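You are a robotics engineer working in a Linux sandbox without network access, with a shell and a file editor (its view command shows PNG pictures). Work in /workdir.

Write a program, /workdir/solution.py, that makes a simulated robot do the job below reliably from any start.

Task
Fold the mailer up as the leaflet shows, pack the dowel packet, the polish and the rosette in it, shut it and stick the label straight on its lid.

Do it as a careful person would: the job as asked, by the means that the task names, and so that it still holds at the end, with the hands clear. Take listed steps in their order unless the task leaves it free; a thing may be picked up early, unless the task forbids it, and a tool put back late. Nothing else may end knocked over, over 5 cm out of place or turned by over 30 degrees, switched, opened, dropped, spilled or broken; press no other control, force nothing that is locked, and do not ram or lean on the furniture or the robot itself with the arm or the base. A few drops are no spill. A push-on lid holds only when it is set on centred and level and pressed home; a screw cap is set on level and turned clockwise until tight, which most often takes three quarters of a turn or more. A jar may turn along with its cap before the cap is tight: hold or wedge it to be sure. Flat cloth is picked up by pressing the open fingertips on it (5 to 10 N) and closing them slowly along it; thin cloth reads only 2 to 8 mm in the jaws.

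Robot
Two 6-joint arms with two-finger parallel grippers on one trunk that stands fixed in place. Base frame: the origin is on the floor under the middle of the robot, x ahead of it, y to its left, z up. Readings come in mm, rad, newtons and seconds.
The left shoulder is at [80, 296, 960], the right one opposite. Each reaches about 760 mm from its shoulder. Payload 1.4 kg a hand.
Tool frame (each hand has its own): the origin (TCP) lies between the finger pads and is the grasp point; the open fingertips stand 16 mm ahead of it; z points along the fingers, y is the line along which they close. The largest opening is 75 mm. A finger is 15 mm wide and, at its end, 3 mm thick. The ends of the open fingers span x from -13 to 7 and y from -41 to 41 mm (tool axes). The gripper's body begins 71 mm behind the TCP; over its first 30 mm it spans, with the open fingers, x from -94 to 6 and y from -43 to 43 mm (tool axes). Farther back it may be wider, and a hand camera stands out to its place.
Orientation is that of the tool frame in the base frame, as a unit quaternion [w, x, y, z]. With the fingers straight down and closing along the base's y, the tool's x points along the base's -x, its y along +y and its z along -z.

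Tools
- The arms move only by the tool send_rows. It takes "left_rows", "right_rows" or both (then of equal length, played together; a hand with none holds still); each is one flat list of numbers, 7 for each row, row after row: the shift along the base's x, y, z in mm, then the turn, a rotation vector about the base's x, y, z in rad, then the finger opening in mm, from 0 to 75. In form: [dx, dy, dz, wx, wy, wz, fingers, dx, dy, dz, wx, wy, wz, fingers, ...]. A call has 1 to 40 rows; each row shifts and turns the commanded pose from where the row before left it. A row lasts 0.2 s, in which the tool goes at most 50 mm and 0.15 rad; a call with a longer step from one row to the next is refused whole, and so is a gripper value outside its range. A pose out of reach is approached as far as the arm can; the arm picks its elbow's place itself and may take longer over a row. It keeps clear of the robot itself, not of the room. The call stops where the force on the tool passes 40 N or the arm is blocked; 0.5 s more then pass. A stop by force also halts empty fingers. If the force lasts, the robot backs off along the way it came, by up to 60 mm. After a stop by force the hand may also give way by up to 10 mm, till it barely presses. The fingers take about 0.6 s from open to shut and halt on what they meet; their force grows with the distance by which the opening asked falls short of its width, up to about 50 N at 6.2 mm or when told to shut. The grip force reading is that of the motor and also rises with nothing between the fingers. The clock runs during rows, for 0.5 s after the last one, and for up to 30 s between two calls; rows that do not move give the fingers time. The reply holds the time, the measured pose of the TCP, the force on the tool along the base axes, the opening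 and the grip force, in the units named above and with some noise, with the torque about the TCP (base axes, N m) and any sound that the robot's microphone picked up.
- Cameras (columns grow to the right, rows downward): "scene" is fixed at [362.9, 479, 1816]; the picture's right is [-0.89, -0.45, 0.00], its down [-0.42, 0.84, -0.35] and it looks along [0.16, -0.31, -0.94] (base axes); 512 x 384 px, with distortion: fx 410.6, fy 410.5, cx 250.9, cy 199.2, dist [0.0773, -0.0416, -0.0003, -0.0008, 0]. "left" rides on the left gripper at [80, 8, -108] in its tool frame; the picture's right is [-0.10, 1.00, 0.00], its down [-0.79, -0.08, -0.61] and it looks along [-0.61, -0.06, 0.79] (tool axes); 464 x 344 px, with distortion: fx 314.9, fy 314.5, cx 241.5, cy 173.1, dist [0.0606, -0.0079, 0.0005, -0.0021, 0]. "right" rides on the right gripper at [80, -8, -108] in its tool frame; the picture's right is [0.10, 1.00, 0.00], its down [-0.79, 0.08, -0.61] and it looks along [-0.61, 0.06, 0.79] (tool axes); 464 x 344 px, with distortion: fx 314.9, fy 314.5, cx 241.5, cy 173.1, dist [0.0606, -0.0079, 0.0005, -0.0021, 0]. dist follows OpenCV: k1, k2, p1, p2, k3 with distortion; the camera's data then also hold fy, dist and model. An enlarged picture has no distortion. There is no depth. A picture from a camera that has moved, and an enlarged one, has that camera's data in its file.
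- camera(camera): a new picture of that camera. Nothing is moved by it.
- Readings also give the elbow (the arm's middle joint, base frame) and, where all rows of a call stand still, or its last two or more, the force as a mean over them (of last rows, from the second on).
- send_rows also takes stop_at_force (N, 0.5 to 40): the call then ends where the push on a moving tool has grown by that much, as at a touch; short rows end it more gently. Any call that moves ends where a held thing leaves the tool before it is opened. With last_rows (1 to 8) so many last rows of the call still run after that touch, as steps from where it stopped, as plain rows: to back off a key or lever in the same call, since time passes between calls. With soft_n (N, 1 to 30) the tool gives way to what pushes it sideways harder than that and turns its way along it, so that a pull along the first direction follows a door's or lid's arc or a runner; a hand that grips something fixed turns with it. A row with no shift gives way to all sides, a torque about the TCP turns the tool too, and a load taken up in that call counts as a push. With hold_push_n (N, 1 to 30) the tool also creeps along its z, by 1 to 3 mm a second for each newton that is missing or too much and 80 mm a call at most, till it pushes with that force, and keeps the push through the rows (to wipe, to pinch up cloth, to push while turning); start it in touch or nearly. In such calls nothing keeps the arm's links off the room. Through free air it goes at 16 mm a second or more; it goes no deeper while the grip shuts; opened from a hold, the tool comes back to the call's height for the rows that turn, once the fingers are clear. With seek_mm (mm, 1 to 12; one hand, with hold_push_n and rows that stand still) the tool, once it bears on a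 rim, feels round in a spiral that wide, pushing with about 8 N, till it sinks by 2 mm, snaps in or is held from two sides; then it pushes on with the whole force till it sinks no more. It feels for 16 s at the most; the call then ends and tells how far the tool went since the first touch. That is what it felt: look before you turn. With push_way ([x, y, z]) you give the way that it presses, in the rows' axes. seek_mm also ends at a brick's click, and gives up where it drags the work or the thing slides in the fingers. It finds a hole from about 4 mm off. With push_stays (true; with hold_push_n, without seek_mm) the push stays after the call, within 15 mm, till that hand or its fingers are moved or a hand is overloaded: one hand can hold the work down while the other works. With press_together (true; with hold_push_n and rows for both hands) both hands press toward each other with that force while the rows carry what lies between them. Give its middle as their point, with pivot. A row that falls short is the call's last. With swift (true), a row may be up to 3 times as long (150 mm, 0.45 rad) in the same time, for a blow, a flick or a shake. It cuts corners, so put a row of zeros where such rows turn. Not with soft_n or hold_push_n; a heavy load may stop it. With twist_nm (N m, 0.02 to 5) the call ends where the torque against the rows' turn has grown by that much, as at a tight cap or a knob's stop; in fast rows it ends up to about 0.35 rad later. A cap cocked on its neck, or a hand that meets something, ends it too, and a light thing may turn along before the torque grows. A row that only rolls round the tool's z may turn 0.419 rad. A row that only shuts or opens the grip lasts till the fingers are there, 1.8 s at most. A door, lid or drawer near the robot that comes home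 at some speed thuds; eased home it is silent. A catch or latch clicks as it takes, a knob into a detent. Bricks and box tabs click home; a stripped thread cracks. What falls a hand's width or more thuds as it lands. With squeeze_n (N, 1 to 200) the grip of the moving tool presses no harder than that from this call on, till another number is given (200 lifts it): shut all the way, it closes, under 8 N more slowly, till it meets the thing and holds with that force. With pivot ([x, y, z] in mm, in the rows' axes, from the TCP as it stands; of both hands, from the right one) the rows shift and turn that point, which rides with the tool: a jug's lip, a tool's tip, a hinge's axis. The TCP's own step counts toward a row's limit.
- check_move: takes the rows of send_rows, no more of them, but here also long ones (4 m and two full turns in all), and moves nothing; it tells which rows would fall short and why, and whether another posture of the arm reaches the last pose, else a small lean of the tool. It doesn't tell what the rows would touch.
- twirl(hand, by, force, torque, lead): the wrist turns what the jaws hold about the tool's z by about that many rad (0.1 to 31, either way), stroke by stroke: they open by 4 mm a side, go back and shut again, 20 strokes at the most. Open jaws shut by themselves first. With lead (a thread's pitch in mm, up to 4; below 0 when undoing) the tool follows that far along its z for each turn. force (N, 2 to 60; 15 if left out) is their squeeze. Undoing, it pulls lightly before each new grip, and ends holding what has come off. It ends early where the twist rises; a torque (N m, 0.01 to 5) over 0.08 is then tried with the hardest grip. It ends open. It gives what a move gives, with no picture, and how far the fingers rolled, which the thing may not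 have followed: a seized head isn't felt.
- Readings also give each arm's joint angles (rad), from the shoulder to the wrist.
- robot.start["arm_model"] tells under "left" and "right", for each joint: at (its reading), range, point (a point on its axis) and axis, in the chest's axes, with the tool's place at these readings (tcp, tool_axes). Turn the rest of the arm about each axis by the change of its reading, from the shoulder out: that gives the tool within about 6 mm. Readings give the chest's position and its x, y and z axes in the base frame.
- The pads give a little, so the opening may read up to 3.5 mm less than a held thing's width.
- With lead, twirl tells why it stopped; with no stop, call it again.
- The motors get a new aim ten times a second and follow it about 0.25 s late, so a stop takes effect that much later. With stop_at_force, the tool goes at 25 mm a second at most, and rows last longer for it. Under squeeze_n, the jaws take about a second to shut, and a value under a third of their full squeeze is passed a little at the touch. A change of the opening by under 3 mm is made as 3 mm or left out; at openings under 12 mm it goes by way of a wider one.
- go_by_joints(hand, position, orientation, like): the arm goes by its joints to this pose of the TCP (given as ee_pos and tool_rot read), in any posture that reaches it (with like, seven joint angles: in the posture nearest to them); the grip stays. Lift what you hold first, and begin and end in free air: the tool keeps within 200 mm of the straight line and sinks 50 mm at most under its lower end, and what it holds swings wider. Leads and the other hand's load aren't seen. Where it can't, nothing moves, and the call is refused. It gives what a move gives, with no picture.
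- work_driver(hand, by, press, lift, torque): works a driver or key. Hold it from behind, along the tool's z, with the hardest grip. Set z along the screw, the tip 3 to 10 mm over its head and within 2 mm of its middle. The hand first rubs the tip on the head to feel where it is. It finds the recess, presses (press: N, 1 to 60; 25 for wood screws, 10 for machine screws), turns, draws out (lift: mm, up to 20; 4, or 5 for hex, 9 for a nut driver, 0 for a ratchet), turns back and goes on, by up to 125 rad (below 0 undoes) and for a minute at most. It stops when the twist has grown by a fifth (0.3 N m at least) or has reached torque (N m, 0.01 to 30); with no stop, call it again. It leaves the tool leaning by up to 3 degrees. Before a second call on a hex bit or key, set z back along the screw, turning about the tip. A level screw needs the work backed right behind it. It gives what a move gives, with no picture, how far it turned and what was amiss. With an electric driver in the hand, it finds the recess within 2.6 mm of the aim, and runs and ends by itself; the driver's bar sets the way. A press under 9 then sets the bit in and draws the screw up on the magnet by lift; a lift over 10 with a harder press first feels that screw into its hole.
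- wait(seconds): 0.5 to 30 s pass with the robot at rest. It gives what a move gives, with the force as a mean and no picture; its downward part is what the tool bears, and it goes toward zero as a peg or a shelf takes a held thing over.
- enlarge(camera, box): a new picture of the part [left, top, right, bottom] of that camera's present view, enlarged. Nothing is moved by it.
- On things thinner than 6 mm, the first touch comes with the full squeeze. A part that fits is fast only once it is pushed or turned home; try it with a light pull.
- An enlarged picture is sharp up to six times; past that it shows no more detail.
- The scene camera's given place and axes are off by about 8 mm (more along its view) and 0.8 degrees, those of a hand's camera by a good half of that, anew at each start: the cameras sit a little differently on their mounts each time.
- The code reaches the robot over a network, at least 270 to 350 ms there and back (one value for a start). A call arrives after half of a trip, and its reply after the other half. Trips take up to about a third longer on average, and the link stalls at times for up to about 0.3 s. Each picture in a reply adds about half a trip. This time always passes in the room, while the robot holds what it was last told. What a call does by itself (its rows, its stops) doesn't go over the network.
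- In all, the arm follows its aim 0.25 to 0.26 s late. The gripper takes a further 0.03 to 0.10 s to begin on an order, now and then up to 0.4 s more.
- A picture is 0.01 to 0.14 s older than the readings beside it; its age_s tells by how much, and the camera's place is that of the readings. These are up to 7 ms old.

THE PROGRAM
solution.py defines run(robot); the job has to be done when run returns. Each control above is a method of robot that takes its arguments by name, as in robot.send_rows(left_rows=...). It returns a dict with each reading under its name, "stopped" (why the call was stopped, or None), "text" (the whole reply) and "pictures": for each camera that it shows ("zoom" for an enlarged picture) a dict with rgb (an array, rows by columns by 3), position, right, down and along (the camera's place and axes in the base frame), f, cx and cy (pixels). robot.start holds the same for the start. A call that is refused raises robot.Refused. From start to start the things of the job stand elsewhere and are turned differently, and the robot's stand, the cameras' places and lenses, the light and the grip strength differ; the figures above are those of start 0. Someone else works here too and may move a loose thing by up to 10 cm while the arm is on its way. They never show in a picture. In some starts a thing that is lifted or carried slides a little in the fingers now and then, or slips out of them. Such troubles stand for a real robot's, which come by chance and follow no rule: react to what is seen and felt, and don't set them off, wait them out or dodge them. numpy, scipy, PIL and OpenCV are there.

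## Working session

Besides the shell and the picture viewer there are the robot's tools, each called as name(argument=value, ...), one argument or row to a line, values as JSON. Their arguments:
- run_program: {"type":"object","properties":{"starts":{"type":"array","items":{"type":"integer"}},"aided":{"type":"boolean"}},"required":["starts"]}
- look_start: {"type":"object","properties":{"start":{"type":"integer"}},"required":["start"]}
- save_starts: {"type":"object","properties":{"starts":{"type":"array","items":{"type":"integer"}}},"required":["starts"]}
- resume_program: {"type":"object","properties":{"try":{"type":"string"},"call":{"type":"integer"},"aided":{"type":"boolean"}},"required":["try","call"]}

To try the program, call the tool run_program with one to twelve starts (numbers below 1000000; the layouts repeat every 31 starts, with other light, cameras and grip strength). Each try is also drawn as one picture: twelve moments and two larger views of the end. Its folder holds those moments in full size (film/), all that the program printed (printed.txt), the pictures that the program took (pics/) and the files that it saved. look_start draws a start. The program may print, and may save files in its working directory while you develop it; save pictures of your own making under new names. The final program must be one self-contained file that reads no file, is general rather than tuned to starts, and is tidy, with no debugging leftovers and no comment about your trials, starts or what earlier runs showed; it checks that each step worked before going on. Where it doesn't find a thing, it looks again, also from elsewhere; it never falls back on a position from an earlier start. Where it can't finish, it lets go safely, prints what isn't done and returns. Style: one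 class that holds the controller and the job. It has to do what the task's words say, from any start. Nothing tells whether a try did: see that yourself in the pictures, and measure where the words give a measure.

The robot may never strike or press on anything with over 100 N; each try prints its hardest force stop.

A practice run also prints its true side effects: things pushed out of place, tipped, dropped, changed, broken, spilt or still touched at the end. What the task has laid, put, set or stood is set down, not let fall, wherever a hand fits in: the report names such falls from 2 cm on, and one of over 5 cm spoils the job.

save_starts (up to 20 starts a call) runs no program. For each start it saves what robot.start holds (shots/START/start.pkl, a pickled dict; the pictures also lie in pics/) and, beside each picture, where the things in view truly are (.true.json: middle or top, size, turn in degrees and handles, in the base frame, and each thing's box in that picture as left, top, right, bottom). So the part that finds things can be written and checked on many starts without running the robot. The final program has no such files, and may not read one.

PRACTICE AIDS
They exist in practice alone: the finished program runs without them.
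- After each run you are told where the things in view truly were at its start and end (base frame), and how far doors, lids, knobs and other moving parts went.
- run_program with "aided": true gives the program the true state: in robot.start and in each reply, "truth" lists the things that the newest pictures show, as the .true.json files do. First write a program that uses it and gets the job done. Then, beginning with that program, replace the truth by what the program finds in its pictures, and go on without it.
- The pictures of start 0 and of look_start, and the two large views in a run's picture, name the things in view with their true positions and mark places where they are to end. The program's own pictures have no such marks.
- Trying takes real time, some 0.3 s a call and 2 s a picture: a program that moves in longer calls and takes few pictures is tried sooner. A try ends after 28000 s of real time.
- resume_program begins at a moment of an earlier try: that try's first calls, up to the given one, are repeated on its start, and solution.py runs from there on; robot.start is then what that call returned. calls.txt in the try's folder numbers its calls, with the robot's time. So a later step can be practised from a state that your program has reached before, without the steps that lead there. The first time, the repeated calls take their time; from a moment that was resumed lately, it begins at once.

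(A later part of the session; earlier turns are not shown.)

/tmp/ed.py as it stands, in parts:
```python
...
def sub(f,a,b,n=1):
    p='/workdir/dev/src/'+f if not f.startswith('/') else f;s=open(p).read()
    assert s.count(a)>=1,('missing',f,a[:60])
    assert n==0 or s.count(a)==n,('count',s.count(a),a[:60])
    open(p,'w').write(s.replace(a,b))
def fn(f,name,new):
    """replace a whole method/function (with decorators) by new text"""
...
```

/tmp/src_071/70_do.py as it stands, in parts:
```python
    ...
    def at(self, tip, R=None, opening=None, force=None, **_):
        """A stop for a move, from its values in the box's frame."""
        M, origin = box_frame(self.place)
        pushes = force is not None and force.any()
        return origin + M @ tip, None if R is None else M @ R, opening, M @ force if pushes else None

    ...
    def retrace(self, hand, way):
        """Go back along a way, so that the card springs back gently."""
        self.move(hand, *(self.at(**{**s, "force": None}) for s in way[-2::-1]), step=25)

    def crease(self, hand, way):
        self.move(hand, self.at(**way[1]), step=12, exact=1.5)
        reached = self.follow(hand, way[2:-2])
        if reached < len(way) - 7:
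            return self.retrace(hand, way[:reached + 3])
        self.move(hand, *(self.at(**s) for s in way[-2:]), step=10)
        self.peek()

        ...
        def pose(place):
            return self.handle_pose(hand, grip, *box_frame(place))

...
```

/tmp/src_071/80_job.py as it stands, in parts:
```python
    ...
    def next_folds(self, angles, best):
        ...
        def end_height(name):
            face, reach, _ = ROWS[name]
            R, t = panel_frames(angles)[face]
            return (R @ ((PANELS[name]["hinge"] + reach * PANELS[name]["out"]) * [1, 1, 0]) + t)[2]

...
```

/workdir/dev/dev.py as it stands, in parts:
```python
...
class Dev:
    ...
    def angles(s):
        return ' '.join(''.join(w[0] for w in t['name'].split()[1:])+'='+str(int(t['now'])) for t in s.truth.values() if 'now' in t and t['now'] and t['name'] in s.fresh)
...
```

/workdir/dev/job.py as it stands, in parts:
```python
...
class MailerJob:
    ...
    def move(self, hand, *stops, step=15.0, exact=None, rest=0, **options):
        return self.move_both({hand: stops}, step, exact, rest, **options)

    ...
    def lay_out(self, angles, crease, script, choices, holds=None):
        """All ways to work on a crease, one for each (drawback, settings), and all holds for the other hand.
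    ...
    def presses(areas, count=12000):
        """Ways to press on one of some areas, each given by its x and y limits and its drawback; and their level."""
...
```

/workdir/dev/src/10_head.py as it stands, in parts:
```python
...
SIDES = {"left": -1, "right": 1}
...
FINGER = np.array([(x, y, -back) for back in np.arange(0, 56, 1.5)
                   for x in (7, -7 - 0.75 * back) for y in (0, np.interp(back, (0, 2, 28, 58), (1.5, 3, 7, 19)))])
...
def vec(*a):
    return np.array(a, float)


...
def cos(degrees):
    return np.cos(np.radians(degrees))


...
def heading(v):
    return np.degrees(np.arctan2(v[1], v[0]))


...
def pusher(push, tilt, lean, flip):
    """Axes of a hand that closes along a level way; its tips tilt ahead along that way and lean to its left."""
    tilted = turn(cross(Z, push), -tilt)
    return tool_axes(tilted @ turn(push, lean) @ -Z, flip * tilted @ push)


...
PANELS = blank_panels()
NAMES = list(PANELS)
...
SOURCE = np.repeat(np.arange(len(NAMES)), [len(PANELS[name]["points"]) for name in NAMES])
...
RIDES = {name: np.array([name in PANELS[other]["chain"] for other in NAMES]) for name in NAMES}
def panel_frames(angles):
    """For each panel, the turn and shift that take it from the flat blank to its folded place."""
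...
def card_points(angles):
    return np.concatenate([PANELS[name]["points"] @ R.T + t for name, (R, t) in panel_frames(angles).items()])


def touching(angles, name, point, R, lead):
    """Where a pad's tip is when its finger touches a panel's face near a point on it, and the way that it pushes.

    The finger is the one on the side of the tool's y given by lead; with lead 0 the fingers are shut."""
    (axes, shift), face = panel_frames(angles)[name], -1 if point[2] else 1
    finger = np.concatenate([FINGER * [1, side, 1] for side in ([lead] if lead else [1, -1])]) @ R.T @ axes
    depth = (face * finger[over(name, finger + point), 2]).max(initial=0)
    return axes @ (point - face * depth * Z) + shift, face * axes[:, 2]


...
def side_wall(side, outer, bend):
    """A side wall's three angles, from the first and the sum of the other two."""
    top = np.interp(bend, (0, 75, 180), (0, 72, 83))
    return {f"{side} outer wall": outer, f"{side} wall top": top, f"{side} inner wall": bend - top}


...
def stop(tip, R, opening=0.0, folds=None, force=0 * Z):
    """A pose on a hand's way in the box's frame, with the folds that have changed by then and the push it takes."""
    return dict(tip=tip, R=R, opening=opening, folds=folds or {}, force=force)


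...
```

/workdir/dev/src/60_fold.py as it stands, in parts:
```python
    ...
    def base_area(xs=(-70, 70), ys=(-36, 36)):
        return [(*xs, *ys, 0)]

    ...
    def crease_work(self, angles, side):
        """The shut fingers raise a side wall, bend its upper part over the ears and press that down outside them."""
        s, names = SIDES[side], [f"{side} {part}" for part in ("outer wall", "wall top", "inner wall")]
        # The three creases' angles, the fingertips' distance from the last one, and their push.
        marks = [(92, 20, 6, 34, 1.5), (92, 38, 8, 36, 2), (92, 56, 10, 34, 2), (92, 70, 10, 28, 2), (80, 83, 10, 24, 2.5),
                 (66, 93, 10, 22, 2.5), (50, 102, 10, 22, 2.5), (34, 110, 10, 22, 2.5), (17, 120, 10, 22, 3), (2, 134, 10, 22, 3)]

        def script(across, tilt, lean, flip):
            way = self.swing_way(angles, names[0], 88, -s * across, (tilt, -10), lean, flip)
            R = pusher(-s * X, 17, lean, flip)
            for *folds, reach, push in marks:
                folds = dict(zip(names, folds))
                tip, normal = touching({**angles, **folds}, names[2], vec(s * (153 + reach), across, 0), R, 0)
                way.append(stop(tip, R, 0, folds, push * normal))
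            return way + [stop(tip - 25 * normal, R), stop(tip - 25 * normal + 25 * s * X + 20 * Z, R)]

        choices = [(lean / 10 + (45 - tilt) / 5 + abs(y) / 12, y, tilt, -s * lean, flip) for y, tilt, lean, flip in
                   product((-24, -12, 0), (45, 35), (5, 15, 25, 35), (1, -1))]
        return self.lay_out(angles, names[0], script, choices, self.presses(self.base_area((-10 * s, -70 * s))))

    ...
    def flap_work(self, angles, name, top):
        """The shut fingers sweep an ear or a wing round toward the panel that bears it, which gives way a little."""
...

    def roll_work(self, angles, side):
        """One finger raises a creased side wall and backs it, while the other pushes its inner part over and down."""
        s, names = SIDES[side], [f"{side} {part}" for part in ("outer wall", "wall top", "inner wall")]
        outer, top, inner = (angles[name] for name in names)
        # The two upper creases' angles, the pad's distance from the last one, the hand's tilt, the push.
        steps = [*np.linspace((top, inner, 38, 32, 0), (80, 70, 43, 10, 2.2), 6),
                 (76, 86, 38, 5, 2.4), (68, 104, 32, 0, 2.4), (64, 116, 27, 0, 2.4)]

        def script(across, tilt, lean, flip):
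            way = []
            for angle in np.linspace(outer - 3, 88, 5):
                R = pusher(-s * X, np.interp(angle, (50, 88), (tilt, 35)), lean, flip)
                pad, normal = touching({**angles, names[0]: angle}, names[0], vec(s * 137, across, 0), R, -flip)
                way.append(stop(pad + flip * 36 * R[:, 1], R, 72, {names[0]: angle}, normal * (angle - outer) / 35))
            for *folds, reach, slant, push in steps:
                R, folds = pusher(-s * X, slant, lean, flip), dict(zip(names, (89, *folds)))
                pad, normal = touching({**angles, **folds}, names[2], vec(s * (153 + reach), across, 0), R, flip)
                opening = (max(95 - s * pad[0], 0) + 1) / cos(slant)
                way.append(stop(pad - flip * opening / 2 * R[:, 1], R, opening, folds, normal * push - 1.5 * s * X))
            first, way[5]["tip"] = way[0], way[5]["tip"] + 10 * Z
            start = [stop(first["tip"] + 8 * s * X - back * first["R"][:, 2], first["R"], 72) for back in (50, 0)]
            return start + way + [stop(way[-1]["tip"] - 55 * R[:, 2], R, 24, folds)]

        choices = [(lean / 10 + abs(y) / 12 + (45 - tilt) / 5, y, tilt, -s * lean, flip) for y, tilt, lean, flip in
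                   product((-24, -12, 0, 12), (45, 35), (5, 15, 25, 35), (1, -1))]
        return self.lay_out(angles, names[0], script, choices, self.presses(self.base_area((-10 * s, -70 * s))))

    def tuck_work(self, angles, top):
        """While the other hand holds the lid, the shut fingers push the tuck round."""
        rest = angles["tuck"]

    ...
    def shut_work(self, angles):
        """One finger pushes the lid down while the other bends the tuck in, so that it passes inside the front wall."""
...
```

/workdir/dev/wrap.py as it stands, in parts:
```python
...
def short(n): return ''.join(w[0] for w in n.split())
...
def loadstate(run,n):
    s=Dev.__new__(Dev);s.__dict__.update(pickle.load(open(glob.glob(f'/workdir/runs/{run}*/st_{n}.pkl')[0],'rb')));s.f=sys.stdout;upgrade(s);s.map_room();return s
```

```bash
cd /workdir/dev; cat src/45_inspect.py; cat wrap.py exp2.py dry.py; cat build.sh f.sh; cat ../solution.py
```

```text
    # ---------------------------------------------------------------- inspecting the folds

    def likeness(self, pics, fit):
        """How well a fit explains the pictures' edges and their card-coloured parts."""
        total, frames = (fit["hit"] - 0.5).sum(), panel_frames(fit["angles"])
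        for pic, (eye, R) in zip(pics, fit["cameras"]):
            if "card" not in pic:
                uv = np.argwhere(pic["hidden"][::7, ::7] == 0)[:, ::-1] * 7.0
                _, red, yellow = self.tints(pic)
                card = np.clip(np.minimum(red / 0.08, yellow / 0.12), 0, 1)
                pic["card"] = rays(uv, pic) @ pic["R"], sample(card, uv) - 0.5
            total += 0.6 * pic["card"][1][cast(eye, pic["card"][0] @ R.T, frames)[0] >= 0].sum()
        return total

    def match(self, pics, starts, names):
        """The fit that explains the pictures best; where a panel fits badly, its crease is tried at other angles."""
        def attempt(start, reaches, shift):
            angles, hinges = dict(start["angles"]), {}
            for side in SIDES:
                angles.update(side_wall(side, angles[f"{side} outer wall"], bend_of(angles, side)))
            for name in creases:
                caught = name.endswith("ear") and locked(angles, name.split()[0])
                if not caught and (name in names or max(abs(angles[n]) for n in (name, name.replace("inner wall", "wall top"))) > 3):
                    hinges[name] = 5
            fit = self.fit_edges(pics, reaches, shift, hinges, {**start, "angles": angles})
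            return {**fit, "score": self.likeness(pics, fit)}

        creases = [name for name in NAMES[1:] if not name.endswith("top")]
        best = max((attempt(start, (16, 10, 6, 3, 2), (6, 2)) for start in starts), key=lambda fit: fit["score"])
        for name in creases * 2:
            own, carried = best["hit"][best["panel"] == NAMES.index(name)], best["hit"][RIDES[name][best["panel"]]]
            if all(hits.sum() >= 0.6 * len(hits) - 1 for hits in (own, carried)) and (len(own) > 5 or name not in names):
                continue
            lever = ((RIM[RIDES[name][OWNER]] - PANELS[name]["hinge"]) @ PANELS[name]["out"]).max()
            angles = np.arange(-12 * name.endswith("ear"), 116, np.clip(1100 / lever, 7, 16))
            if name.endswith("inner wall"):
                angles = np.arange(0, 181, 15) - best["angles"][name.replace("inner wall", "wall top")]
            fits = [attempt({**best, "angles": {**best["angles"], name: a}}, (9, 3), (1, 0.3)) for a in angles]
            fit = attempt(max(fits, key=lambda fit: fit["score"]), (9, 5, 3, 2), (3, 1))
            if fit["score"] > best["score"] + 3:
                best = fit
        return attempt(best, (3, 2), (3, 1))

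    def viewpoints(self, names):
        """Hands and postures from which these flaps show their angles well, the best first."""
        M, origin = box_frame(self.place)
        frames, groups = panel_frames(self.angles), {True: [], False: []}
        for name, (R, t) in frames.items():
            rim = PANELS[name]["rim"][::3] @ R.T + t
            groups[bool(set(PANELS[name]["chain"]) & set(names))].append(np.c_[rim, np.tile(R[:, 2], (len(rim), 1))])
        anchor = np.concatenate(groups[False])
        flaps, found = np.concatenate(groups[True] or [anchor]), []
        liking = (0, 1, 1, 0.3) if names else (0, 0.5, 0.9, 1)
        for hand in SIDES:
            q, eyes, Rs = self.views(hand, origin + M @ flaps[:, :3].mean(0), 40, (250, 430), 2000)
            eyes, Rs = (eyes - origin) @ M, M.T @ Rs
            sights = flaps[:, :3] - eyes[:, None]
            facing = np.abs(dot(unit(sights), flaps[:, 3:]))
            worth = self.in_view(hand, flaps[:, :3], eyes, Rs) * np.interp(facing, (0.2, 0.4, 0.75, 1), liking)
            worth *= np.interp(np.linalg.norm(sights, axis=-1), (250, 500), (1, 0.4))
            worth *= (0.3 + np.minimum(self.in_view(hand, anchor[:, :3], eyes, Rs).mean(1), 0.7))[:, None]
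            for i in np.argsort(-worth.mean(1))[:25]:
                clear = cast(eyes[i], sights[i], frames)[1] > 0.96
                found.append(((worth[i] * clear).mean() - 0.03 * np.abs(q[i] - self.aim[hand]).max(), hand, q[i]))
        return [view[1:] for view in sorted(found, key=lambda view: -view[0])]

    def inspect(self, *outcomes):
        """Find the mailer's place and folds, from above and if need be with a hand's camera; outcomes are guesses."""
        names, tried = list({name for outcome in outcomes for name in outcome if not name.endswith("top")}), []
        starts = [dict(place=self.place, angles={**self.angles, **outcome}) for outcome in (*outcomes, {})]
        self.park(*SIDES)
        pics = [self.zoom(box_frame(self.place)[1] + 30 * Z, 560)]
        fit = max((self.fit_edges(pics, (16, 10, 6, 3, 2), (8, 3), start=start) for start in starts),
                  key=lambda fit: fit["hit"].sum())
        if fit["hit"].mean() < 0.4:
            found = self.find_blank(self.zoom(box_frame(self.place)[1], 900), np.arange(-48, 49, 4) + self.place[2])
            if found is not None:
                starts += [{**start, "place": found} for start in starts]
                pics = [self.zoom(box_frame(found)[1] + 30 * Z, 560)]
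        while True:
            fit = self.match(pics, starts, names)
            doubtful = [name for name in names if fit["spread"].get(name, 0) > 2 + 3 * ("inner" in name)
                        or fit["angles"][name] < 25 and "inner" not in name and not tried
                        or fit["hit"][RIDES[name][fit["panel"]]].sum() < 0.5 * RIDES[name][fit["panel"]].sum()]
            self.note("match", len(pics), fit["hit"].mean() * 100, fit["score"], doubtful)
            if fit["hit"].mean() > 0.5:
                self.place, self.angles = fit["place"], fit["angles"]
                if not doubtful or len(tried) == 2:
                    return
            if len(tried) == 4 or not self.look_over(doubtful, tried):
                if fit["hit"].mean() > 0.5:
                    return
                raise Failure("the mailer cannot be made out")
            pics.append(self.look(tried[-1][0]))
            starts = [fit] + [{**start, "place": self.place} for start in starts[:len(outcomes) + 1]]

    def look_over(self, names, tried):
        """Take a hand's camera to a view of these flaps that is not among those tried."""
        for hand, q in self.viewpoints(names):
            if not any(hand == other and np.abs(q - done).max() < 0.4 for other, done in tried):
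                try:
                    self.park(OTHER[hand])
                    self.travel(hand, q, 75)
                except Failure:
                    continue
                tried.append((hand, q))
                return True
        return False

    def refine(self, hand):
        """Till a hand is parked, correct its calibration by how its own camera sees the mailer."""
        pic = self.look(hand)
        fit = self.fit_edges([pic], (14, 9, 6, 4, 3, 2))
        (eye, R), (M, origin), tip = fit["cameras"][0], box_frame(self.place), self.pose(hand)[0]
        error = origin + M @ (eye + R @ ((tip - pic["at"]) @ pic["R"])) - tip
        self.note("refine", hand, error @ M, fit["hit"].sum(), len(fit["hit"]))
        if fit["hit"].sum() > max(20, 0.55 * len(fit["hit"])) and np.linalg.norm(error) < 9:
            self.fix[hand][6:9] += error
            self.corrected[hand] += error
import pickle,json,sys,os,time,traceback,glob,subprocess
from job import *
def fmt(x):
    if isinstance(x,(np.ndarray,float,np.floating)): return np.round(x,1).tolist()
    return x
LOC={'mailer':(0,0),'mailer back wall':(0,78.2),'mailer front wall':(0,-77.8),'mailer lid':(0,154.4)}
for s_,n_ in((1,'right'),(-1,'left')):
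    for k_,v_ in{'back ear':(112,76.7),'front ear':(112.2,-76.6),'inner wall':(178.8,0),'outer wall':(120,0),'wall top':(149.8,0),'lid wing':(101,155.4)}.items():LOC[f'mailer {n_} {k_}']=(s_*v_[0],v_[1])
def truepose(T):
    T=[t for t in T if t['name'] in LOC and t['centre'][2]<743]
    a=np.array([complex(*LOC[t['name']]) for t in T]);b=np.array([complex(*t['centre'][:2]) for t in T])
    z=((b-b.mean())*np.conj(a-a.mean())).sum();z/=abs(z);o=b.mean()-z*a.mean();return vec(o.real,o.imag,np.degrees(np.angle(z)))
STD={'time','chest position','chest axes'}|{h+'_'+k for h in SIDES for k in('ee_pos','tool_rot','wrist_force','moment','gripper_width','grip_force','joint angles','elbow')}
def short(n): return ''.join(w[0] for w in n.split())
def pname(t): return t['name'][7:].replace('lid wing','wing').replace('lid tuck','tuck').replace('tuck flap','tuck')
def upgrade(s):
    for k,v in dict(away=['right','left'],corrected={h:0*Z for h in SIDES},best=dict(s.angles),tries=Counter(),clicks=0,packed={}).items(): s.__dict__.setdefault(k,v)
class Dev(MailerJob):
    def __init__(s,robot,resume=None):
        f=open('log.txt','w')
        if resume:
            s.__dict__.update(pickle.load(open(glob.glob(f'/workdir/runs/{resume[0]}*/st_{resume[1]}.pkl')[0],'rb')));s.robot=robot
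            if s.feeder is None: s.feeder=np.zeros((0,3))
            s.map_room();upgrade(s)
            if 'friction' not in s.__dict__: s.friction={h:FRICTION.copy() for h in SIDES};s.doubt={h:np.diag(DOUBT**2) for h in SIDES}
        else:
            s.n=0;s.truth={};s.fresh=[];super().__init__(robot);s.upd(robot.start)
        s.f=f;s.keep=True
    def upd(s,r):
        if r.get('truth'): s.fresh=[t['name'] for t in r['truth']]
        for t in r.get('truth') or []: s.truth[t['name']]=t
    def say(s,*a): print(f'[{s.n}]',*map(fmt,a),file=s.f,flush=True)
    note=say
    def mark(s,name=''):
        pickle.dump({k:v for k,v in s.__dict__.items() if k not in('robot','f','room')},open(f'st_{s.n}.pkl','wb'));s.say('MARK',name,'t',s.now['time'])
    def call(s,name,**k):
        before={h:s.joints(h) for h in SIDES};r=super().call(name,**k);s.n+=1;s.upd(r)
        if name=='send_rows' and getattr(s,'verbose',0):
            for h in SIDES:
                if h+'_rows' in k:
                    D=lambda a:' '.join(f'{v:5.2f}' for v in np.degrees(a));q=s.joints(h);M,o=box_frame(s.place)
                    s.say(h[0],len(k[h+'_rows'])//7,'dq',D(q-before[h]),'| lag',D(s.command[h]-q),'| e',D(s.aim[h]-s.links(h)),'| w',D(s.friction[h]),(s.pose(h)[0]-s.goal(h)[0])@M)
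        if r.get('stopped'): s.say('STOPPED',r['stopped'])
        for l in r['text'].split('\n'):
            if name=='send_rows' and l.split(':')[0] not in STD and 'joints allow' not in l and 'mean force' not in l and 'stops so far' not in l and 'stopped in' not in l: s.say('TEXT',l[:300])
        return r
    def play(s,plans,**k):
        s.lastplan=[a for a,_ in list(plans.values())[0]]
        return super().play(plans,**k)
    def look(s,hand=None,box=None):
        pic=super().look(hand,box)
        if s.keep:
            name=f"p{s.n:04d}{(hand or 's')[0]}"
            cv2.imwrite(name+'.png',pic['rgb'][:,:,::-1])
            d={k:v for k,v in pic.items() if k not in('rgb','warmth','light','hidden')}
            d.update(hidden=cv2.imencode('.png',pic['hidden'])[1],truth={n:s.truth[n] for n in s.fresh},place=s.place,angles=dict(s.angles),poses={h:(*s.pose(h),s.width(h),s.links(h)) for h in SIDES})
            pickle.dump(d,open(name+'.pic','wb'))
        return pic
    def tang(s):
        return ' '.join(short(pname(t))+'='+str(int(t['now'])) for t in s.truth.values() if t.get('now') and t['name'] in s.fresh)
    def take_truth(s):
        for t in s.truth.values():
            if 'now' in t and pname(t) in s.angles and t['name'] in s.fresh: s.angles[pname(t)]=float(t['now'])
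    def st(s,h,tag=''):
        p,R=s.pose(h);g,G=s.goal(h);M,o=box_frame(s.place)
        s.say(tag,h[0],'tipM',(p-o)@M,'err',(p-g)@M,'rerr',np.degrees(np.linalg.norm(log(R@G.T))),'F',s.force(h)@M,'g',s.width(h))
    def tq(s,h,tag=''):
        q=s.joints(h);p,R,pts,ax=s.forward(h,q);J=np.vstack([cross(ax,p-pts).T/1000,ax.T]);t=-J.T@np.r_[s.force(h),s.now[h+'_moment']];lag=s.command[h]-q
        s.say(tag,h[0],'lag',np.degrees(lag),'tq',np.round(t,2).tolist(),'K',(t/lag).round().tolist(),'F',s.force(h))
    def W(s,p,R=None,g=None,F=None):
        M,o=box_frame(s.place)
        return (None if p is None else o+M@vec(*p),None if R is None else M@R,g,None if F is None else M@vec(*F))
    def snap(s,name='',p=(0,0,20),w=420):
        pic=s.zoom(s.W(p)[0],w);t=s.truth.get('mailer inside');s.say(name,s.tang(),'| in',t and (t.get('top'),t['yaw']));return pic
    def watch(s):
        if getattr(s,'watching',0): s.peek('')
    def peek(s,tag='peek'):
        if getattr(s,'peeking',1): s.snap(tag,w=520,p=(0,30,30))
    def check(s,*outcomes):
        t=time.process_time();s.inspect(*outcomes);s.say('seen',s.place,' '.join(f'{short(n)}={a:.0f}' for n,a in s.angles.items() if abs(a)>.5),'| true',s.tang(),s.tplace(),round(time.process_time()-t,1))
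    def tplace(s):
        t=s.truth.get('mailer inside');m=s.truth.get('mailer');return t and (t.get('top') or t.get('centre'),t['yaw']),m and (m['centre'],m['yaw'])
def loadpic(f):
    d=pickle.load(open(f[:-4]+'.pic','rb'));d['rgb']=cv2.imread(f[:-4]+'.png')[:,:,::-1].copy();d['hidden']=cv2.imdecode(d['hidden'],0)
    rgb=cv2.GaussianBlur(d['rgb'].astype(np.float32),(0,0),.7);d['warmth']=1.25*rgb[...,0]-rgb[...,2];d['light']=100*np.log(rgb.mean(2)+20)
    return d
def loadstate(run,n):
    s=Dev.__new__(Dev);s.__dict__.update(pickle.load(open(glob.glob(f'/workdir/runs/{run}*/st_{n}.pkl')[0],'rb')));s.f=sys.stdout;upgrade(s);s.map_room();return s

from exp import *
def report(b):
    b.say('room',b.edge,b.end,b.label and (fmt(b.label[0]),round(b.label[1],1)),{n:(fmt(t['middle']),t['yaw']) for n,t in b.things.items()},len(b.clutter))
    b.say('true',{n:(t['centre'],t['yaw']) for n,t in b.truth.items() if n in (*THINGS,'label')})
def labeltest(b,h='right',tilt=52,d=14):
    def shot(tag,p,w=260):
        b.zoom(p,w);b.say(tag,b.truth.get('label') if 'label' in b.fresh else None,'tip',b.pose(h)[0],'F',b.force(h),'g',b.width(h))
    def side(p):
        o=OTHER[h];pic=b.look(o);u,v=project(p,pic);u=np.clip(u,90,370);v=np.clip(v,70,270);b.look(o,(u-90,v-67,u+90,v+67))
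    def stand(p,look):
        o=OTHER[h];q,eyes,Rs=b.views(o,p,5,(260,380),20000);i=np.argmax(Rs[:,:,2]@look);b.travel(o,q[i],75)
    q,_,Rs=b.views(h,b.label[0],10,(200,260));b.travel(h,q[np.argmin(Rs[:,2,2])],75);pic=b.look(h);f=b.find_label(pic);b.say('near',f,b.truth.get('label'))
    if f: b.note_label(f)
    c,yaw=b.label;e=-turn(Z,yaw)@X
    b.feeder=np.zeros((0,3));b.map_room()
    tip=c-(40-d)*e
    flip=max((1,-1),key=lambda f:b.solve(h,tip,pusher(e,tilt,0,f))[1]);R=pusher(e,tilt,0,flip);b.say('flip',flip)
    b.go(h,tip-45*e+45*Z,R,34)
    try: stand(tip+20*e,unit(vec(.3,-1,-.2)))
    except Exception: b.say(traceback.format_exc())
    b.move(h,(tip-30*e,),exact=2);shot('before',c)
    b.move(h,(tip,),step=8,exact=1.5);shot('round',c);side(tip)
    b.move(h,(None,None,0),rest=3);shot('closed',c);side(tip);b.mark('gripped')
    for s in (45,65,85):
        b.move(h,(c-40*e+s*e+(s-d)*(-e*cos(45)+Z*sin(45)),),step=5);shot(f'peel {s}',c);side(tip+20*e+20*Z)
    b.move(h,(b.goal(h)[0]+35*Z,),step=8);shot('up',c+60*Z);side(b.goal(h)[0]);b.mark('peeled')
    b.park(OTHER[h])
    far=b.W((0,0,3))[0];e=unit((far-b.chain[h]['foot'])*[1,1,0]);far=far+30*e;R=pusher(e,tilt,0,flip);L=80-d;a=90-tilt
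    b.say('target centre',far-40*e,heading(e))
    b.go(h,far+L*(-e*cos(a)+Z*sin(a))+45*Z,R,load=60)
    try: stand(far-40*e+20*Z,unit(-cross(Z,e)-.2*Z))
    except Exception: b.say(traceback.format_exc())
    b.move(h,(far+L*(-e*cos(a)+Z*sin(a))+15*Z,),exact=1.5);shot('hover',far-40*e);side(far-40*e)
    for k in (a,a*.6,a*.3,3):
        b.move(h,(far+L*(-e*cos(k)+Z*sin(k)),),step=5,exact=2 if k>5 else None);shot(f'lay {k}',far-40*e);side(far-40*e)
    b.mark('laid')
    t=b.goal(h)[0];b.move(h,(t+flip*R[:,1]*8,None,16),step=3,rest=2);shot('open',far-40*e);side(far-40*e)
    for back in (12,30):
        b.move(h,(t+flip*R[:,1]*8-back*e,),step=3);shot(f'back {back}',far-40*e);side(far-40*e)
    b.move(h,(t-50*e+50*Z,));shot('away',far-40*e);side(far-40*e);b.mark('left')
"""kinematic dry run"""
from off import *
class Dry(MailerJob):
    def __init__(s,b,quiet=True):
        s.__dict__.update(b.__dict__);s.__dict__.pop('note',0);s.quiet=quiet;s.rows=0;s.legs=0;s.w={h:0. for h in SIDES};s.lines=[]
    def note(s,*a):
        if not s.quiet: print('   ',*map(fmt,a),flush=True)
    say=note
    def mark(s,a=''):s.marked=a
    def st(s,*a):pass
    def watch(s):pass
    def peek(s,*a):pass
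    def joints(s,h): return s.aim[h] if h in s.aim else super().joints(h)
    def links(s,h): return s.joints(h)
    def width(s,h): return 13.4 if 16<s.grip[h]<19 else max(s.grip[h],2.)
    def play(s,plans,**k):
        for h,p in plans.items(): s.grip[h]=p[-1][1];s.command[h]=p[-1][0]
        s.rows+=max(map(len,plans.values()))+5
        return dict(stopped=None,text='')
    def learn_friction(s,*a):pass
    def look(s,*a):pass
    def zoom(s,*a):pass
    def refine(s,*a):pass
    def locate(s,*a):pass
    def holding(s,*a):return True
    def check(s,*a):
        s.park(*SIDES);s.angles={**s.angles,**(a[0] if a else {})}
    def slide(s,*a): s.legs+=1;super().slide(*a)
    def carry_out(s,plan,action):
        s.lines.append(f"{plan['hand'][0]} {plan['score']:.0f}");super().carry_out(plan,action)
def whole(b,steps=99,stage="next_folds"):
    t=time.time()
    try:
        for _ in range(steps):
            legs=b.legs;n=len(b.lines)
            if not b.fold_once(getattr(b,stage)): break
            if len(b.lines)>n: print(f'  {short(b.marked)}:{b.lines[-1]}',end='',flush=True)
            else: print(f' @{b.legs-legs}{b.place.round().astype(int).tolist()}',end='',flush=True)
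            if b.tries['slide']>3: raise Failure('slides')
    except Failure as e: print(' FAIL',e,traceback.format_exc() if not b.quiet else [f.name for f in traceback.extract_tb(e.__traceback__)][1:],end='')
    print(f'  | {b.rows*.2:.0f}s cpu {time.time()-t:.0f}')
if __name__=='__main__':
    for a in sys.argv[1:]:
        print(a,end=' ')
        if ':' in a: r,n=a.split(':');whole(Dry(loadstate(r,int(n)),quiet=False))
        else: whole(Dry(world(int(a))))
#!/bin/sh
cat /workdir/dev/src/*.py > /workdir/dev/job.py
#!/bin/sh
# compact log
sh /workdir/dev/l.sh "$1" ${2:-200} | sed 's/| in.*//; s/ rerr [0-9.]*//; s/ plan \[/ p[/; s/ extra \[/ x[/; s/  */ /g'
import sys; sys.path.insert(0,'/workdir/dev')
from exp2 import *
def run(robot):
    fresh=robot.start['time']<5
    b=Dev(robot,None if fresh else ('069',886))
    try:
        if fresh:
            b.get_ready();report(b);b.mark('ready');labeltest(b)
        else:
            for _ in range(3):
                if not b.fold_once(b.next_folds): break
            if b.next_folds(b.angles,b.best): return
            for n in THINGS: b.pack(n);b.mark('packed')
            for _ in range(7):
                b.watching=b.angles['right wing']>80
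                if not b.fold_once(b.next_flaps) or b.tries['shut the lid']: break
    except Exception: b.say(traceback.format_exc())
```

```bash
cd /workdir/dev; cat off.py ed.py exp.py r.sh | cut -c1-260; ls /tmp/*.py | tail -20; ls -t /tmp/*.py | head -3
```

```text
from wrap import *
class Fake:
    class Refused(Exception): pass
    def __init__(s,i): s.start=pickle.load(open(f'/workdir/shots/{i}/start.pkl','rb'))
    def camera(s,camera): return dict(pictures={camera:dict(s.start['pictures'][camera])})
    def enlarge(s,camera,box):
        p=dict(s.start['pictures'][camera]);p['rgb']=p['rgb'];return dict(pictures={'zoom':p})
def fake(i):
    b=MailerJob(Fake(i));T=json.load(open(glob.glob(f'/workdir/shots/{i}/pics/*scene*.true.json')[0]))
    return b,{t['name']:t for t in (T if isinstance(T,list) else T['things'])}
def sheet(ims,n,name='a'):
    ims=list(ims)
    while len(ims)%n: ims.append(ims[0]*0)
    cv2.imwrite(f'/workdir/pics/{name}.png',np.vstack([np.hstack(ims[i:i+n]) for i in range(0,len(ims),n)]))
LAY=pickle.load(open('/workdir/dev/layouts.pkl','rb'))
def world(i):
    b,T=fake(i);L=LAY[i];b.place=L['place'].copy();b.edge=L['edge'];b.end=L['end'];c=L['clutter'];b.clutter=c[(c[:,0]>b.edge+360)|((c[:,1]>380)&(c[:,2]<770)&(c[:,0]>b.edge+120))]
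    b.note=lambda *a:print('   ',*map(fmt,a))
    if 'label' in T: b.note_label((vec(*T['label']['centre']),T['label']['yaw']-90))
    else: b.note_label((vec(T['label feeder']['centre'][0]-43,T['label feeder']['centre'][1],815),180))
    b.things={n:dict(middle=vec(*T[n]['centre']),yaw=T[n]['yaw'],points=block(T[n]['centre'],THINGS[n],T[n]['yaw'])) for n in THINGS if n in T}
    b.map_room();return b
def diag(b,w,place,room=None,top=3):
    M,o=box_frame(place)
    for hand in SIDES:
        q,sl=b.solve(hand,o+w['tip']@M.T,M@w['R']);balls=b.balls(hand,q,w['opening'])
        G=np.stack([b.gaps(balls[:,i],c,place,touch=TOUCH) for i,c in enumerate(w['cards'])],1)
        sp=np.minimum(G.min((1,2)),80*sl.min(1)-2.6)
        for i in np.argsort(-sp)[:top]:
            s_,k=np.unravel_index(G[i].argmin(),G[i].shape);lo,hi=b.chain[hand]['range'].T;j=sl[i].argmin()
            print(hand,i,w.get('settings',[0]*999)[i],'gap',G[i].min().round(1),'stop',s_,'ball',k,HAND[k].tolist() if k<len(HAND) else ARM[k-len(HAND)],'at',((balls[i,s_,k]-o)@M).round(),'slack',sl[i].min().round(2),'stop',j,'joint',np.minimum(q[i,j]-lo,hi-q[
        if w['holds']: print('  holds for',OTHER[hand],len(b.rate(OTHER[hand],w['holds'],place)[0]),'of',len(w['holds']['tip']))
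def diag2(b,work,place,top=4):
    holds=work['holds'];M,origin=box_frame(place)
    for hand in SIDES:
        k,spare,balls=b.rate(hand,work,place)
        if not len(k): continue
        j,free,others=b.rate(OTHER[hand],holds,place)
        if not len(j): continue
        for i in np.argsort(-(np.minimum(spare,15)-work['cost'][k]))[:top]:
            path,radii=balls[i].reshape(-1,3),np.tile(RADII,len(balls[i]))
            D=(cdist(others[:,0].reshape(-1,3),path)-radii).reshape(len(j),len(RADII),-1)-RADII[None,:,None]
            ap=D.min((1,2));n=ap.argmax();a,c=np.unravel_index(D[n].argmin(),D[n].shape)
            press=needed_press(holds['tip'][j,0],work['tip'][k[i]],work['force'][k[i]])
            print(hand,work['settings'][k[i]],'apart',ap[n].round(1),'holder ball',a,'worker stop,ball',divmod(c,len(RADII)),'press',press[n].round(1),press.min().round(1),holds['tip'][j[n],0].round(),holds['R'][j[n],0][:,2].round(2))
import re
def sub(f,a,b,n=1):
    p='/workdir/dev/src/'+f if not f.startswith('/') else f;s=open(p).read()
    assert s.count(a)>=1,('missing',f,a[:60])
    assert n==0 or s.count(a)==n,('count',s.count(a),a[:60])
    open(p,'w').write(s.replace(a,b))
def fn(f,name,new):
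    """replace a whole method/function (with decorators) by new text"""
    p='/workdir/dev/src/'+f;s=open(p).read()
    m=re.search(r'^( *)(@staticmethod\n *)?def '+name+r'\(',s,re.M);assert m,name
    ind=m.group(1);rest=s[m.end():]
    e=re.search(r'\n+(?='+(ind+r'(def |@|# -)' if ind else r'\S')+')',rest)
    end=m.end()+(e.start() if e else len(rest.rstrip('\n')))
    if not new.strip(): s=s[:m.start()].rstrip('\n')+s[end:]
    else: s=s[:m.start()]+new.strip('\n')+s[end:]
    open(p,'w').write(s)
def add(f,new):
    p='/workdir/dev/src/'+f;s=open(p).read() if __import__('os').path.exists(p) else ''
    open(p,'w').write(s.rstrip('\n')+('\n\n' if s else '\n')+new.strip('\n')+'\n')
from wrap import *
def load(b,h):
    J=b.true_pose(h,b.joints(h))[2][:3];t=STIFFNESS*(b.command[h]-b.joints(h)-b.way[h]*FRICTION);w=1/(STIFFNESS*FRICTION)
    return np.linalg.lstsq(J.T*w[:,None],t*w,rcond=None)[0]@box_frame(b.place)[0]
def slide_to(b,target):
    target=vec(*target)
    for _ in range(4):
        places,costs,first_leg=b.routes()
        off=np.c_[places[:,:2]-target[:2],3*wrap(places[:,2]-target[2])]
        leg=first_leg(np.linalg.norm(off,axis=1).argmin());b.note('leg',leg and (leg[0],leg[1]['tip'].round(),len(leg[2]),leg[2][-1].round()))
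        if leg is None: break
        b.slide(*leg);b.check()
        if np.linalg.norm(np.r_[b.place[:2]-target[:2],3*wrap(b.place[2]-target[2])])<20: break
    b.mark('slid')
def nudge(b,name,top,reach=42,across=None):
    panel=PANELS[name];angles=b.angles;rest=angles[name]
    def script(across,tilt,lean,flip):
        way=[];point=(panel['hinge']+across*panel['axis']+reach*panel['out'])*[1,1,0]
        R=pusher(-panel['out'],tilt,lean,flip)
        for a in np.linspace(rest-5,top,5):
            tip,normal=touching({**angles,name:a},name,point,R,0);way.append(stop(tip,R,0,{name:a},.5*normal))
        out=way[0]['tip']+10*panel['out']
        return [stop(out-45*R[:,2],R),stop(out,R)]+way
    ch=[(abs(lean)/10,across,tilt,lean,flip) for across,tilt,lean,flip in product((-70,-40,0,40,70),(15,30,45),(-50,-35,-15,0,15,35,50),(1,-1))]
    return b.lay_out(angles,script,ch,b.base_area()+b.side_areas(angles))
def nudge(b,name,top):
    angles=b.angles;rest=angles[name]
    def script(side,tilt,lean,flip):
        s=SIDES[side];way=[];point=vec(s*108,165,0)
        R=pusher(-Y,tilt,-s*lean,flip)
        for a in np.linspace(rest-3,top,6):
            tip,normal=touching({**angles,name:a},side+' wing',point,R,0);way.append(stop(tip,R,0,{name:a},.2*normal))
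        out=way[0]['tip']+10*Y
        return [stop(out-45*R[:,2],R),stop(out,R)]+way
    ch=[(abs(lean-50)/10,side,tilt,lean,flip) for side,tilt,lean,flip in product(SIDES,(-10,5,15,30),(30,45,60,75),(1,-1))]
    return b.lay_out(angles,script,ch,b.base_area()+b.side_areas(angles))
def do(b,work,action,aim={},name=''):
    plan=b.choose(work,b.place);b.carry_out(plan,action);b.angles={**b.angles,**aim};b.check([dict(aim)]);b.mark(name)
#!/bin/sh
cd /workdir/dev; PYTHONPATH=$PYTHONPATH:/workdir/dev exec python3 "$@"
/tmp/a1.py
/tmp/d.py
/tmp/d1.py
/tmp/d2.py
/tmp/e.py
/tmp/e1.py
/tmp/e2.py
/tmp/ed.py
/tmp/l.py
/tmp/t.py
/tmp/t2.py
/tmp/t3.py
/tmp/t4.py
/tmp/t5.py
/tmp/t6.py
/tmp/t7.py
/tmp/t8.py
/tmp/v.py
/tmp/v1.py
/tmp/x.py
/tmp/x.py
/tmp/e.py
/tmp/d.py
```

```bash
cd /workdir/dev; cat > /tmp/e.py <<'EOF'
from ed import *
fn('60_fold.py','roll_work','''
    def roll_work(self, angles, side):
        """One finger raises a creased side wall and backs it, while the other pushes its inner part over and down."""
        s, names = SIDES[side], [f"{side} {part}" for part in ("outer wall", "wall top", "inner wall")]
        outer, top, inner = (angles[name] for name in names)
        # The two upper creases' angles, the pad's distance from the last one, the hand's least tilt, the push.
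        steps = [*np.linspace((top, inner, 38, 10, 0), (80, 70, 43, 10, 2.2), 6),
                 (76, 86, 38, 5, 2.4), (68, 104, 32, 0, 2.4), (64, 116, 27, 0, 2.4)]

        def script(across, flatter, lean, flip):
            way, R = [], pusher(-s * X, np.interp(top + inner, (55, 75), (52, 42)) - flatter, lean, flip)
            for angle in np.linspace(outer - 3, 88, 5):
                pad, normal = touching({**angles, names[0]: angle}, names[0], vec(s * 133, across, 0), R, -flip)
                way.append(stop(pad + flip * 36 * R[:, 1], R, 72, {names[0]: angle}, normal * (angle - outer) / 35))
            for *folds, reach, least, push in steps:
                folds, point = dict(zip(names, (89, *folds))), vec(s * (153 + reach), across, 0)
                x, _, z = placed({**angles, **folds}, names[2], point)
                slant = max(least, heading((96 - s * x, z - 41)))
                R = pusher(-s * X, slant, lean, flip)
                pad, normal = touching({**angles, **folds}, names[2], point, R, flip)
                opening = (max(95 - s * pad[0], 0) + 1) / cos(slant)
                way.append(stop(pad - flip * opening / 2 * R[:, 1], R, opening, folds, normal * push - 1.5 * s * X))
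            first = way[0]
            start = [stop(first["tip"] + 8 * s * X - back * first["R"][:, 2], first["R"], 72) for back in (50, 0)]
            return start + way + [stop(way[-1]["tip"] - 55 * R[:, 2], R, 24, folds)]

        choices = [(lean / 10 + abs(y) / 12 + flatter / 2, y, flatter, -s * lean, flip) for y, flatter, lean, flip in
                   product((-24, -12, 0, 12), (0, 7), (5, 15, 25, 35), (1, -1))]
        return self.lay_out(angles, names[0], script, choices, self.presses(self.base_area((-10 * s, -70 * s))))
''')
sub('60_fold.py','''        marks = [(92, 20, 6, 34, 1.5), (92, 38, 8, 36, 2), (92, 56, 10, 34, 2), (92, 70, 10, 28, 2), (80, 83, 10, 24, 2.5),
                 (66, 93, 10, 22, 2.5), (50, 102, 10, 22, 2.5), (34, 110, 10, 22, 2.5), (17, 120, 10, 22, 3), (2, 134, 10, 22, 3)]''',
'''        marks = [(92, 20, 6, 34, 1.5), (92, 38, 8, 36, 2), (92, 56, 10, 34, 2), (92, 72, 10, 28, 2), (90, 84, 10, 26, 2.5),
                 (74, 72, 8, 23, 1.5), (60, 84, 10, 22, 2), (46, 98, 10, 22, 2.5), (32, 110, 10, 22, 2.5),
                 (17, 122, 10, 22, 3), (2, 138, 10, 22, 3)]''')
sub('10_head.py','''def touching(''','''def placed(angles, name, point):
    """Where a point of a panel, given in the flat blank's frame, has got to."""
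    R, t = panel_frames(angles)[name]
    return R @ point + t


def touching(''')
sub('80_job.py','''            R, t = panel_frames(angles)[face]
            return (R @ ((PANELS[name]["hinge"] + reach * PANELS[name]["out"]) * [1, 1, 0]) + t)[2]''',
'''            return placed(angles, face, (PANELS[name]["hinge"] + reach * PANELS[name]["out"]) * [1, 1, 0])[2]''')
sub('70_do.py','''        if reached < len(way) - 7:
            return self.retrace(hand, way[:reached + 3])
        self.move(hand, *(self.at(**s) for s in way[-4:-1])''','''        if reached < len(way) - 7:
            tip, R = self.pose(hand)
            return self.move(hand, (tip, None, 72), (tip - 60 * R[:, 2],), step=8)
        self.move(hand, *(self.at(**s) for s in way[-4:-1])''')
EOF
./r.sh /tmp/e.py; sh build.sh; sed -n 318,328p src/10_head.py
cat > /tmp/x.py <<'EOF'
from off import *
b=loadstate('069',886)
def closest(w,angles,crease,way):
    out={}
    for s in way:
        card=card_points({**angles,**s['folds']})
        for sg in(1,-1):
            f=s['tip']+(FINGER*[1,sg,1]+s['opening']*sg*Y/2)@s['R'].T
            for i,n in enumerate(NAMES):
                if RIDES[crease][i]: continue
                c=card[(SOURCE==i)&(card[:,2]>6)]
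                if len(c):
                    d=cdist(f,c).min()
                    if d<9: out[short(n)]=round(min(out.get(short(n),9),d),1)
    return out
def show(tag,angles,crease,f,pick=None,n=5):
    t=time.process_time();w=f();print(tag,'cpu',round(time.process_time()-t,1),'free',(w['gap']>8).sum(),'/',len(w['gap']))
    for i in (np.argsort(w['cost'])[:n] if pick is None else [k for k,c in enumerate(w['settings']) if pick(c[1:])]):
        print('   ',w['settings'][i][1:],w['gap'][i].round(1),closest(w,angles,crease,w['ways'][i]))
A=dict(b.angles);print({short(k):round(v) for k,v in A.items()})
show('roll',A,'right outer wall',lambda:b.roll_work(A,'right'),lambda c:c[0]==-12 and c[1]==0)
B={**A,**side_wall('right',12,0)}
show('crease',B,'right outer wall',lambda:b.crease_work(B,'right'),lambda c:c[0]==-12 and c[1]==45)
C={**A,**side_wall('right',0,0),**side_wall('left',0,0),'front wall':95,'back wall':92,**{f'{s} {e} ear':0 for s in SIDES for e in('back','front')}}
for e in ('right back ear','right front ear'):
    show(e,C,e,lambda:b.flap_work(C,e,158),lambda c:c in[(30,(15,35),90),(55,(0,0),180),(42,(15,35),90),(55,(0,0),315)])
D={**A,**side_wall('right',89,179),'tuck':94,'back wall':90}
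show('wing',D,'right wing',lambda:b.flap_work(D,'right wing',168))
E={**D,'tuck':0}
show('tuck',E,'tuck',lambda:b.tuck_work(E,160))
F={**D,'left wing':97,'right wing':97}
show('shut',F,'lid',lambda:b.shut_work(F))
EOF
./r.sh /tmp/x.py
```

```text
def panel_frames(angles):
    """For each panel, the turn and shift that take it from the flat blank to its folded place."""
    frames = {"base": (np.eye(3), np.zeros(3))}
    for name in NAMES[1:]:
        panel = PANELS[name]
        R, t = frames[panel["parent"]]
        folded = R @ turn(panel["axis"], angles[name])
        frames[name] = folded, t + (R - folded) @ panel["hinge"]
    return frames


{'fw': 87, 'bw': 90, 'l': 9, 't': 0, 'lfe': 95, 'rfe': 95, 'lbe': 84, 'rbe': 79, 'lw': 0, 'rw': 0, 'low': 99, 'row': 28, 'lwt': 83, 'rwt': 64, 'liw': 101, 'riw': 3}
roll cpu 3.1 free 0 / 64
    (-12, 0, -5, 1) 1.2 {'rw': np.float64(7.2), 'l': np.float64(6.9), 't': np.float64(8.6), 'rbe': np.float64(1.2), 'rfe': np.float64(1.7)}
    (-12, 0, -5, -1) 1.8 {'fw': np.float64(3.4), 'rfe': np.float64(1.8)}
    (-12, 0, -15, 1) 1.6 {'rfe': np.float64(1.6), 'rbe': np.float64(5.0)}
    (-12, 0, -15, -1) 0.9 {'rfe': np.float64(1.9), 'fw': np.float64(0.9)}
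    (-12, 0, -25, 1) 1.4 {'rfe': np.float64(1.4), 'rbe': np.float64(9.0)}
    (-12, 0, -25, -1) 0.8 {'rfe': np.float64(1.5), 'fw': np.float64(0.8)}
    (-12, 0, -35, 1) 1.5 {'rfe': np.float64(1.5), 'fw': np.float64(8.6)}
    (-12, 0, -35, -1) 1.0 {'rfe': np.float64(1.0), 'fw': np.float64(1.2)}
crease cpu 3.0 free 40 / 48
    (-12, 45, -5, 1) 5.7 {'l': np.float64(6.2), 't': np.float64(5.7), 'rw': np.float64(7.5)}
    (-12, 45, -5, -1) 9.0 {}
    (-12, 45, -15, 1) 9.0 {}
    (-12, 45, -15, -1) 9.0 {}
    (-12, 45, -25, 1) 9.0 {}
    (-12, 45, -25, -1) 9.0 {}
    (-12, 45, -35, 1) 9.0 {}
    (-12, 45, -35, -1) 9.0 {}
right back ear cpu 3.7 free 40 / 160
    (30, (15, 35), 90) 9.0 {}
    (42, (15, 35), 90) 1.7 {'rw': np.float64(1.7), 'bw': np.float64(7.4)}
    (55, (0, 0), 180) 4.0 {'l': np.float64(6.0), 'rw': np.float64(4.0)}
    (55, (0, 0), 315) 2.5 {'rw': np.float64(2.5), 'l': np.float64(7.5)}
right front ear cpu 2.5 free 77 / 160
    (30, (15, 35), 90) 8.4 {'fw': np.float64(8.4)}
    (42, (15, 35), 90) 6.3 {'fw': np.float64(6.3)}
    (55, (0, 0), 180) 9.0 {}
    (55, (0, 0), 315) 9.0 {}
wing cpu 0.6 free 10 / 160
    (35, (0, 30), 180) 8.7 {'l': np.float64(8.7)}
    (45, (0, 30), 180) 8.7 {'l': np.float64(8.7)}
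    (25, (0, 30), 180) 8.5 {'l': np.float64(8.5)}
    (35, (15, 35), 180) 8.8 {'l': np.float64(8.8)}
    (15, (0, 30), 0) 8.2 {'l': np.float64(8.2)}
tuck cpu 0.4 free 44 / 90
    (0, (5, 15), 0, -1) 9.0 {}
    (0, (5, 15), 0, 1) 9.0 {}
    (0, (-10, 10), 0, 1) 7.0 {'l': np.float64(7.0)}
    (0, (-10, 10), 0, -1) 7.0 {'l': np.float64(7.0)}
    (-30, (5, 15), 0, -1) 9.0 {}
shut cpu 0.1 free 20 / 30
    (0, (5, 25), 0, -1) 9.0 {}
    (0, (5, 25), 0, 1) 9.0 {}
    (0, (0, 15), 0, -1) 9.0 {}
    (0, (0, 15), 0, 1) 9.0 {}
    (0, (5, 25), -10, -1) 9.0 {}
```

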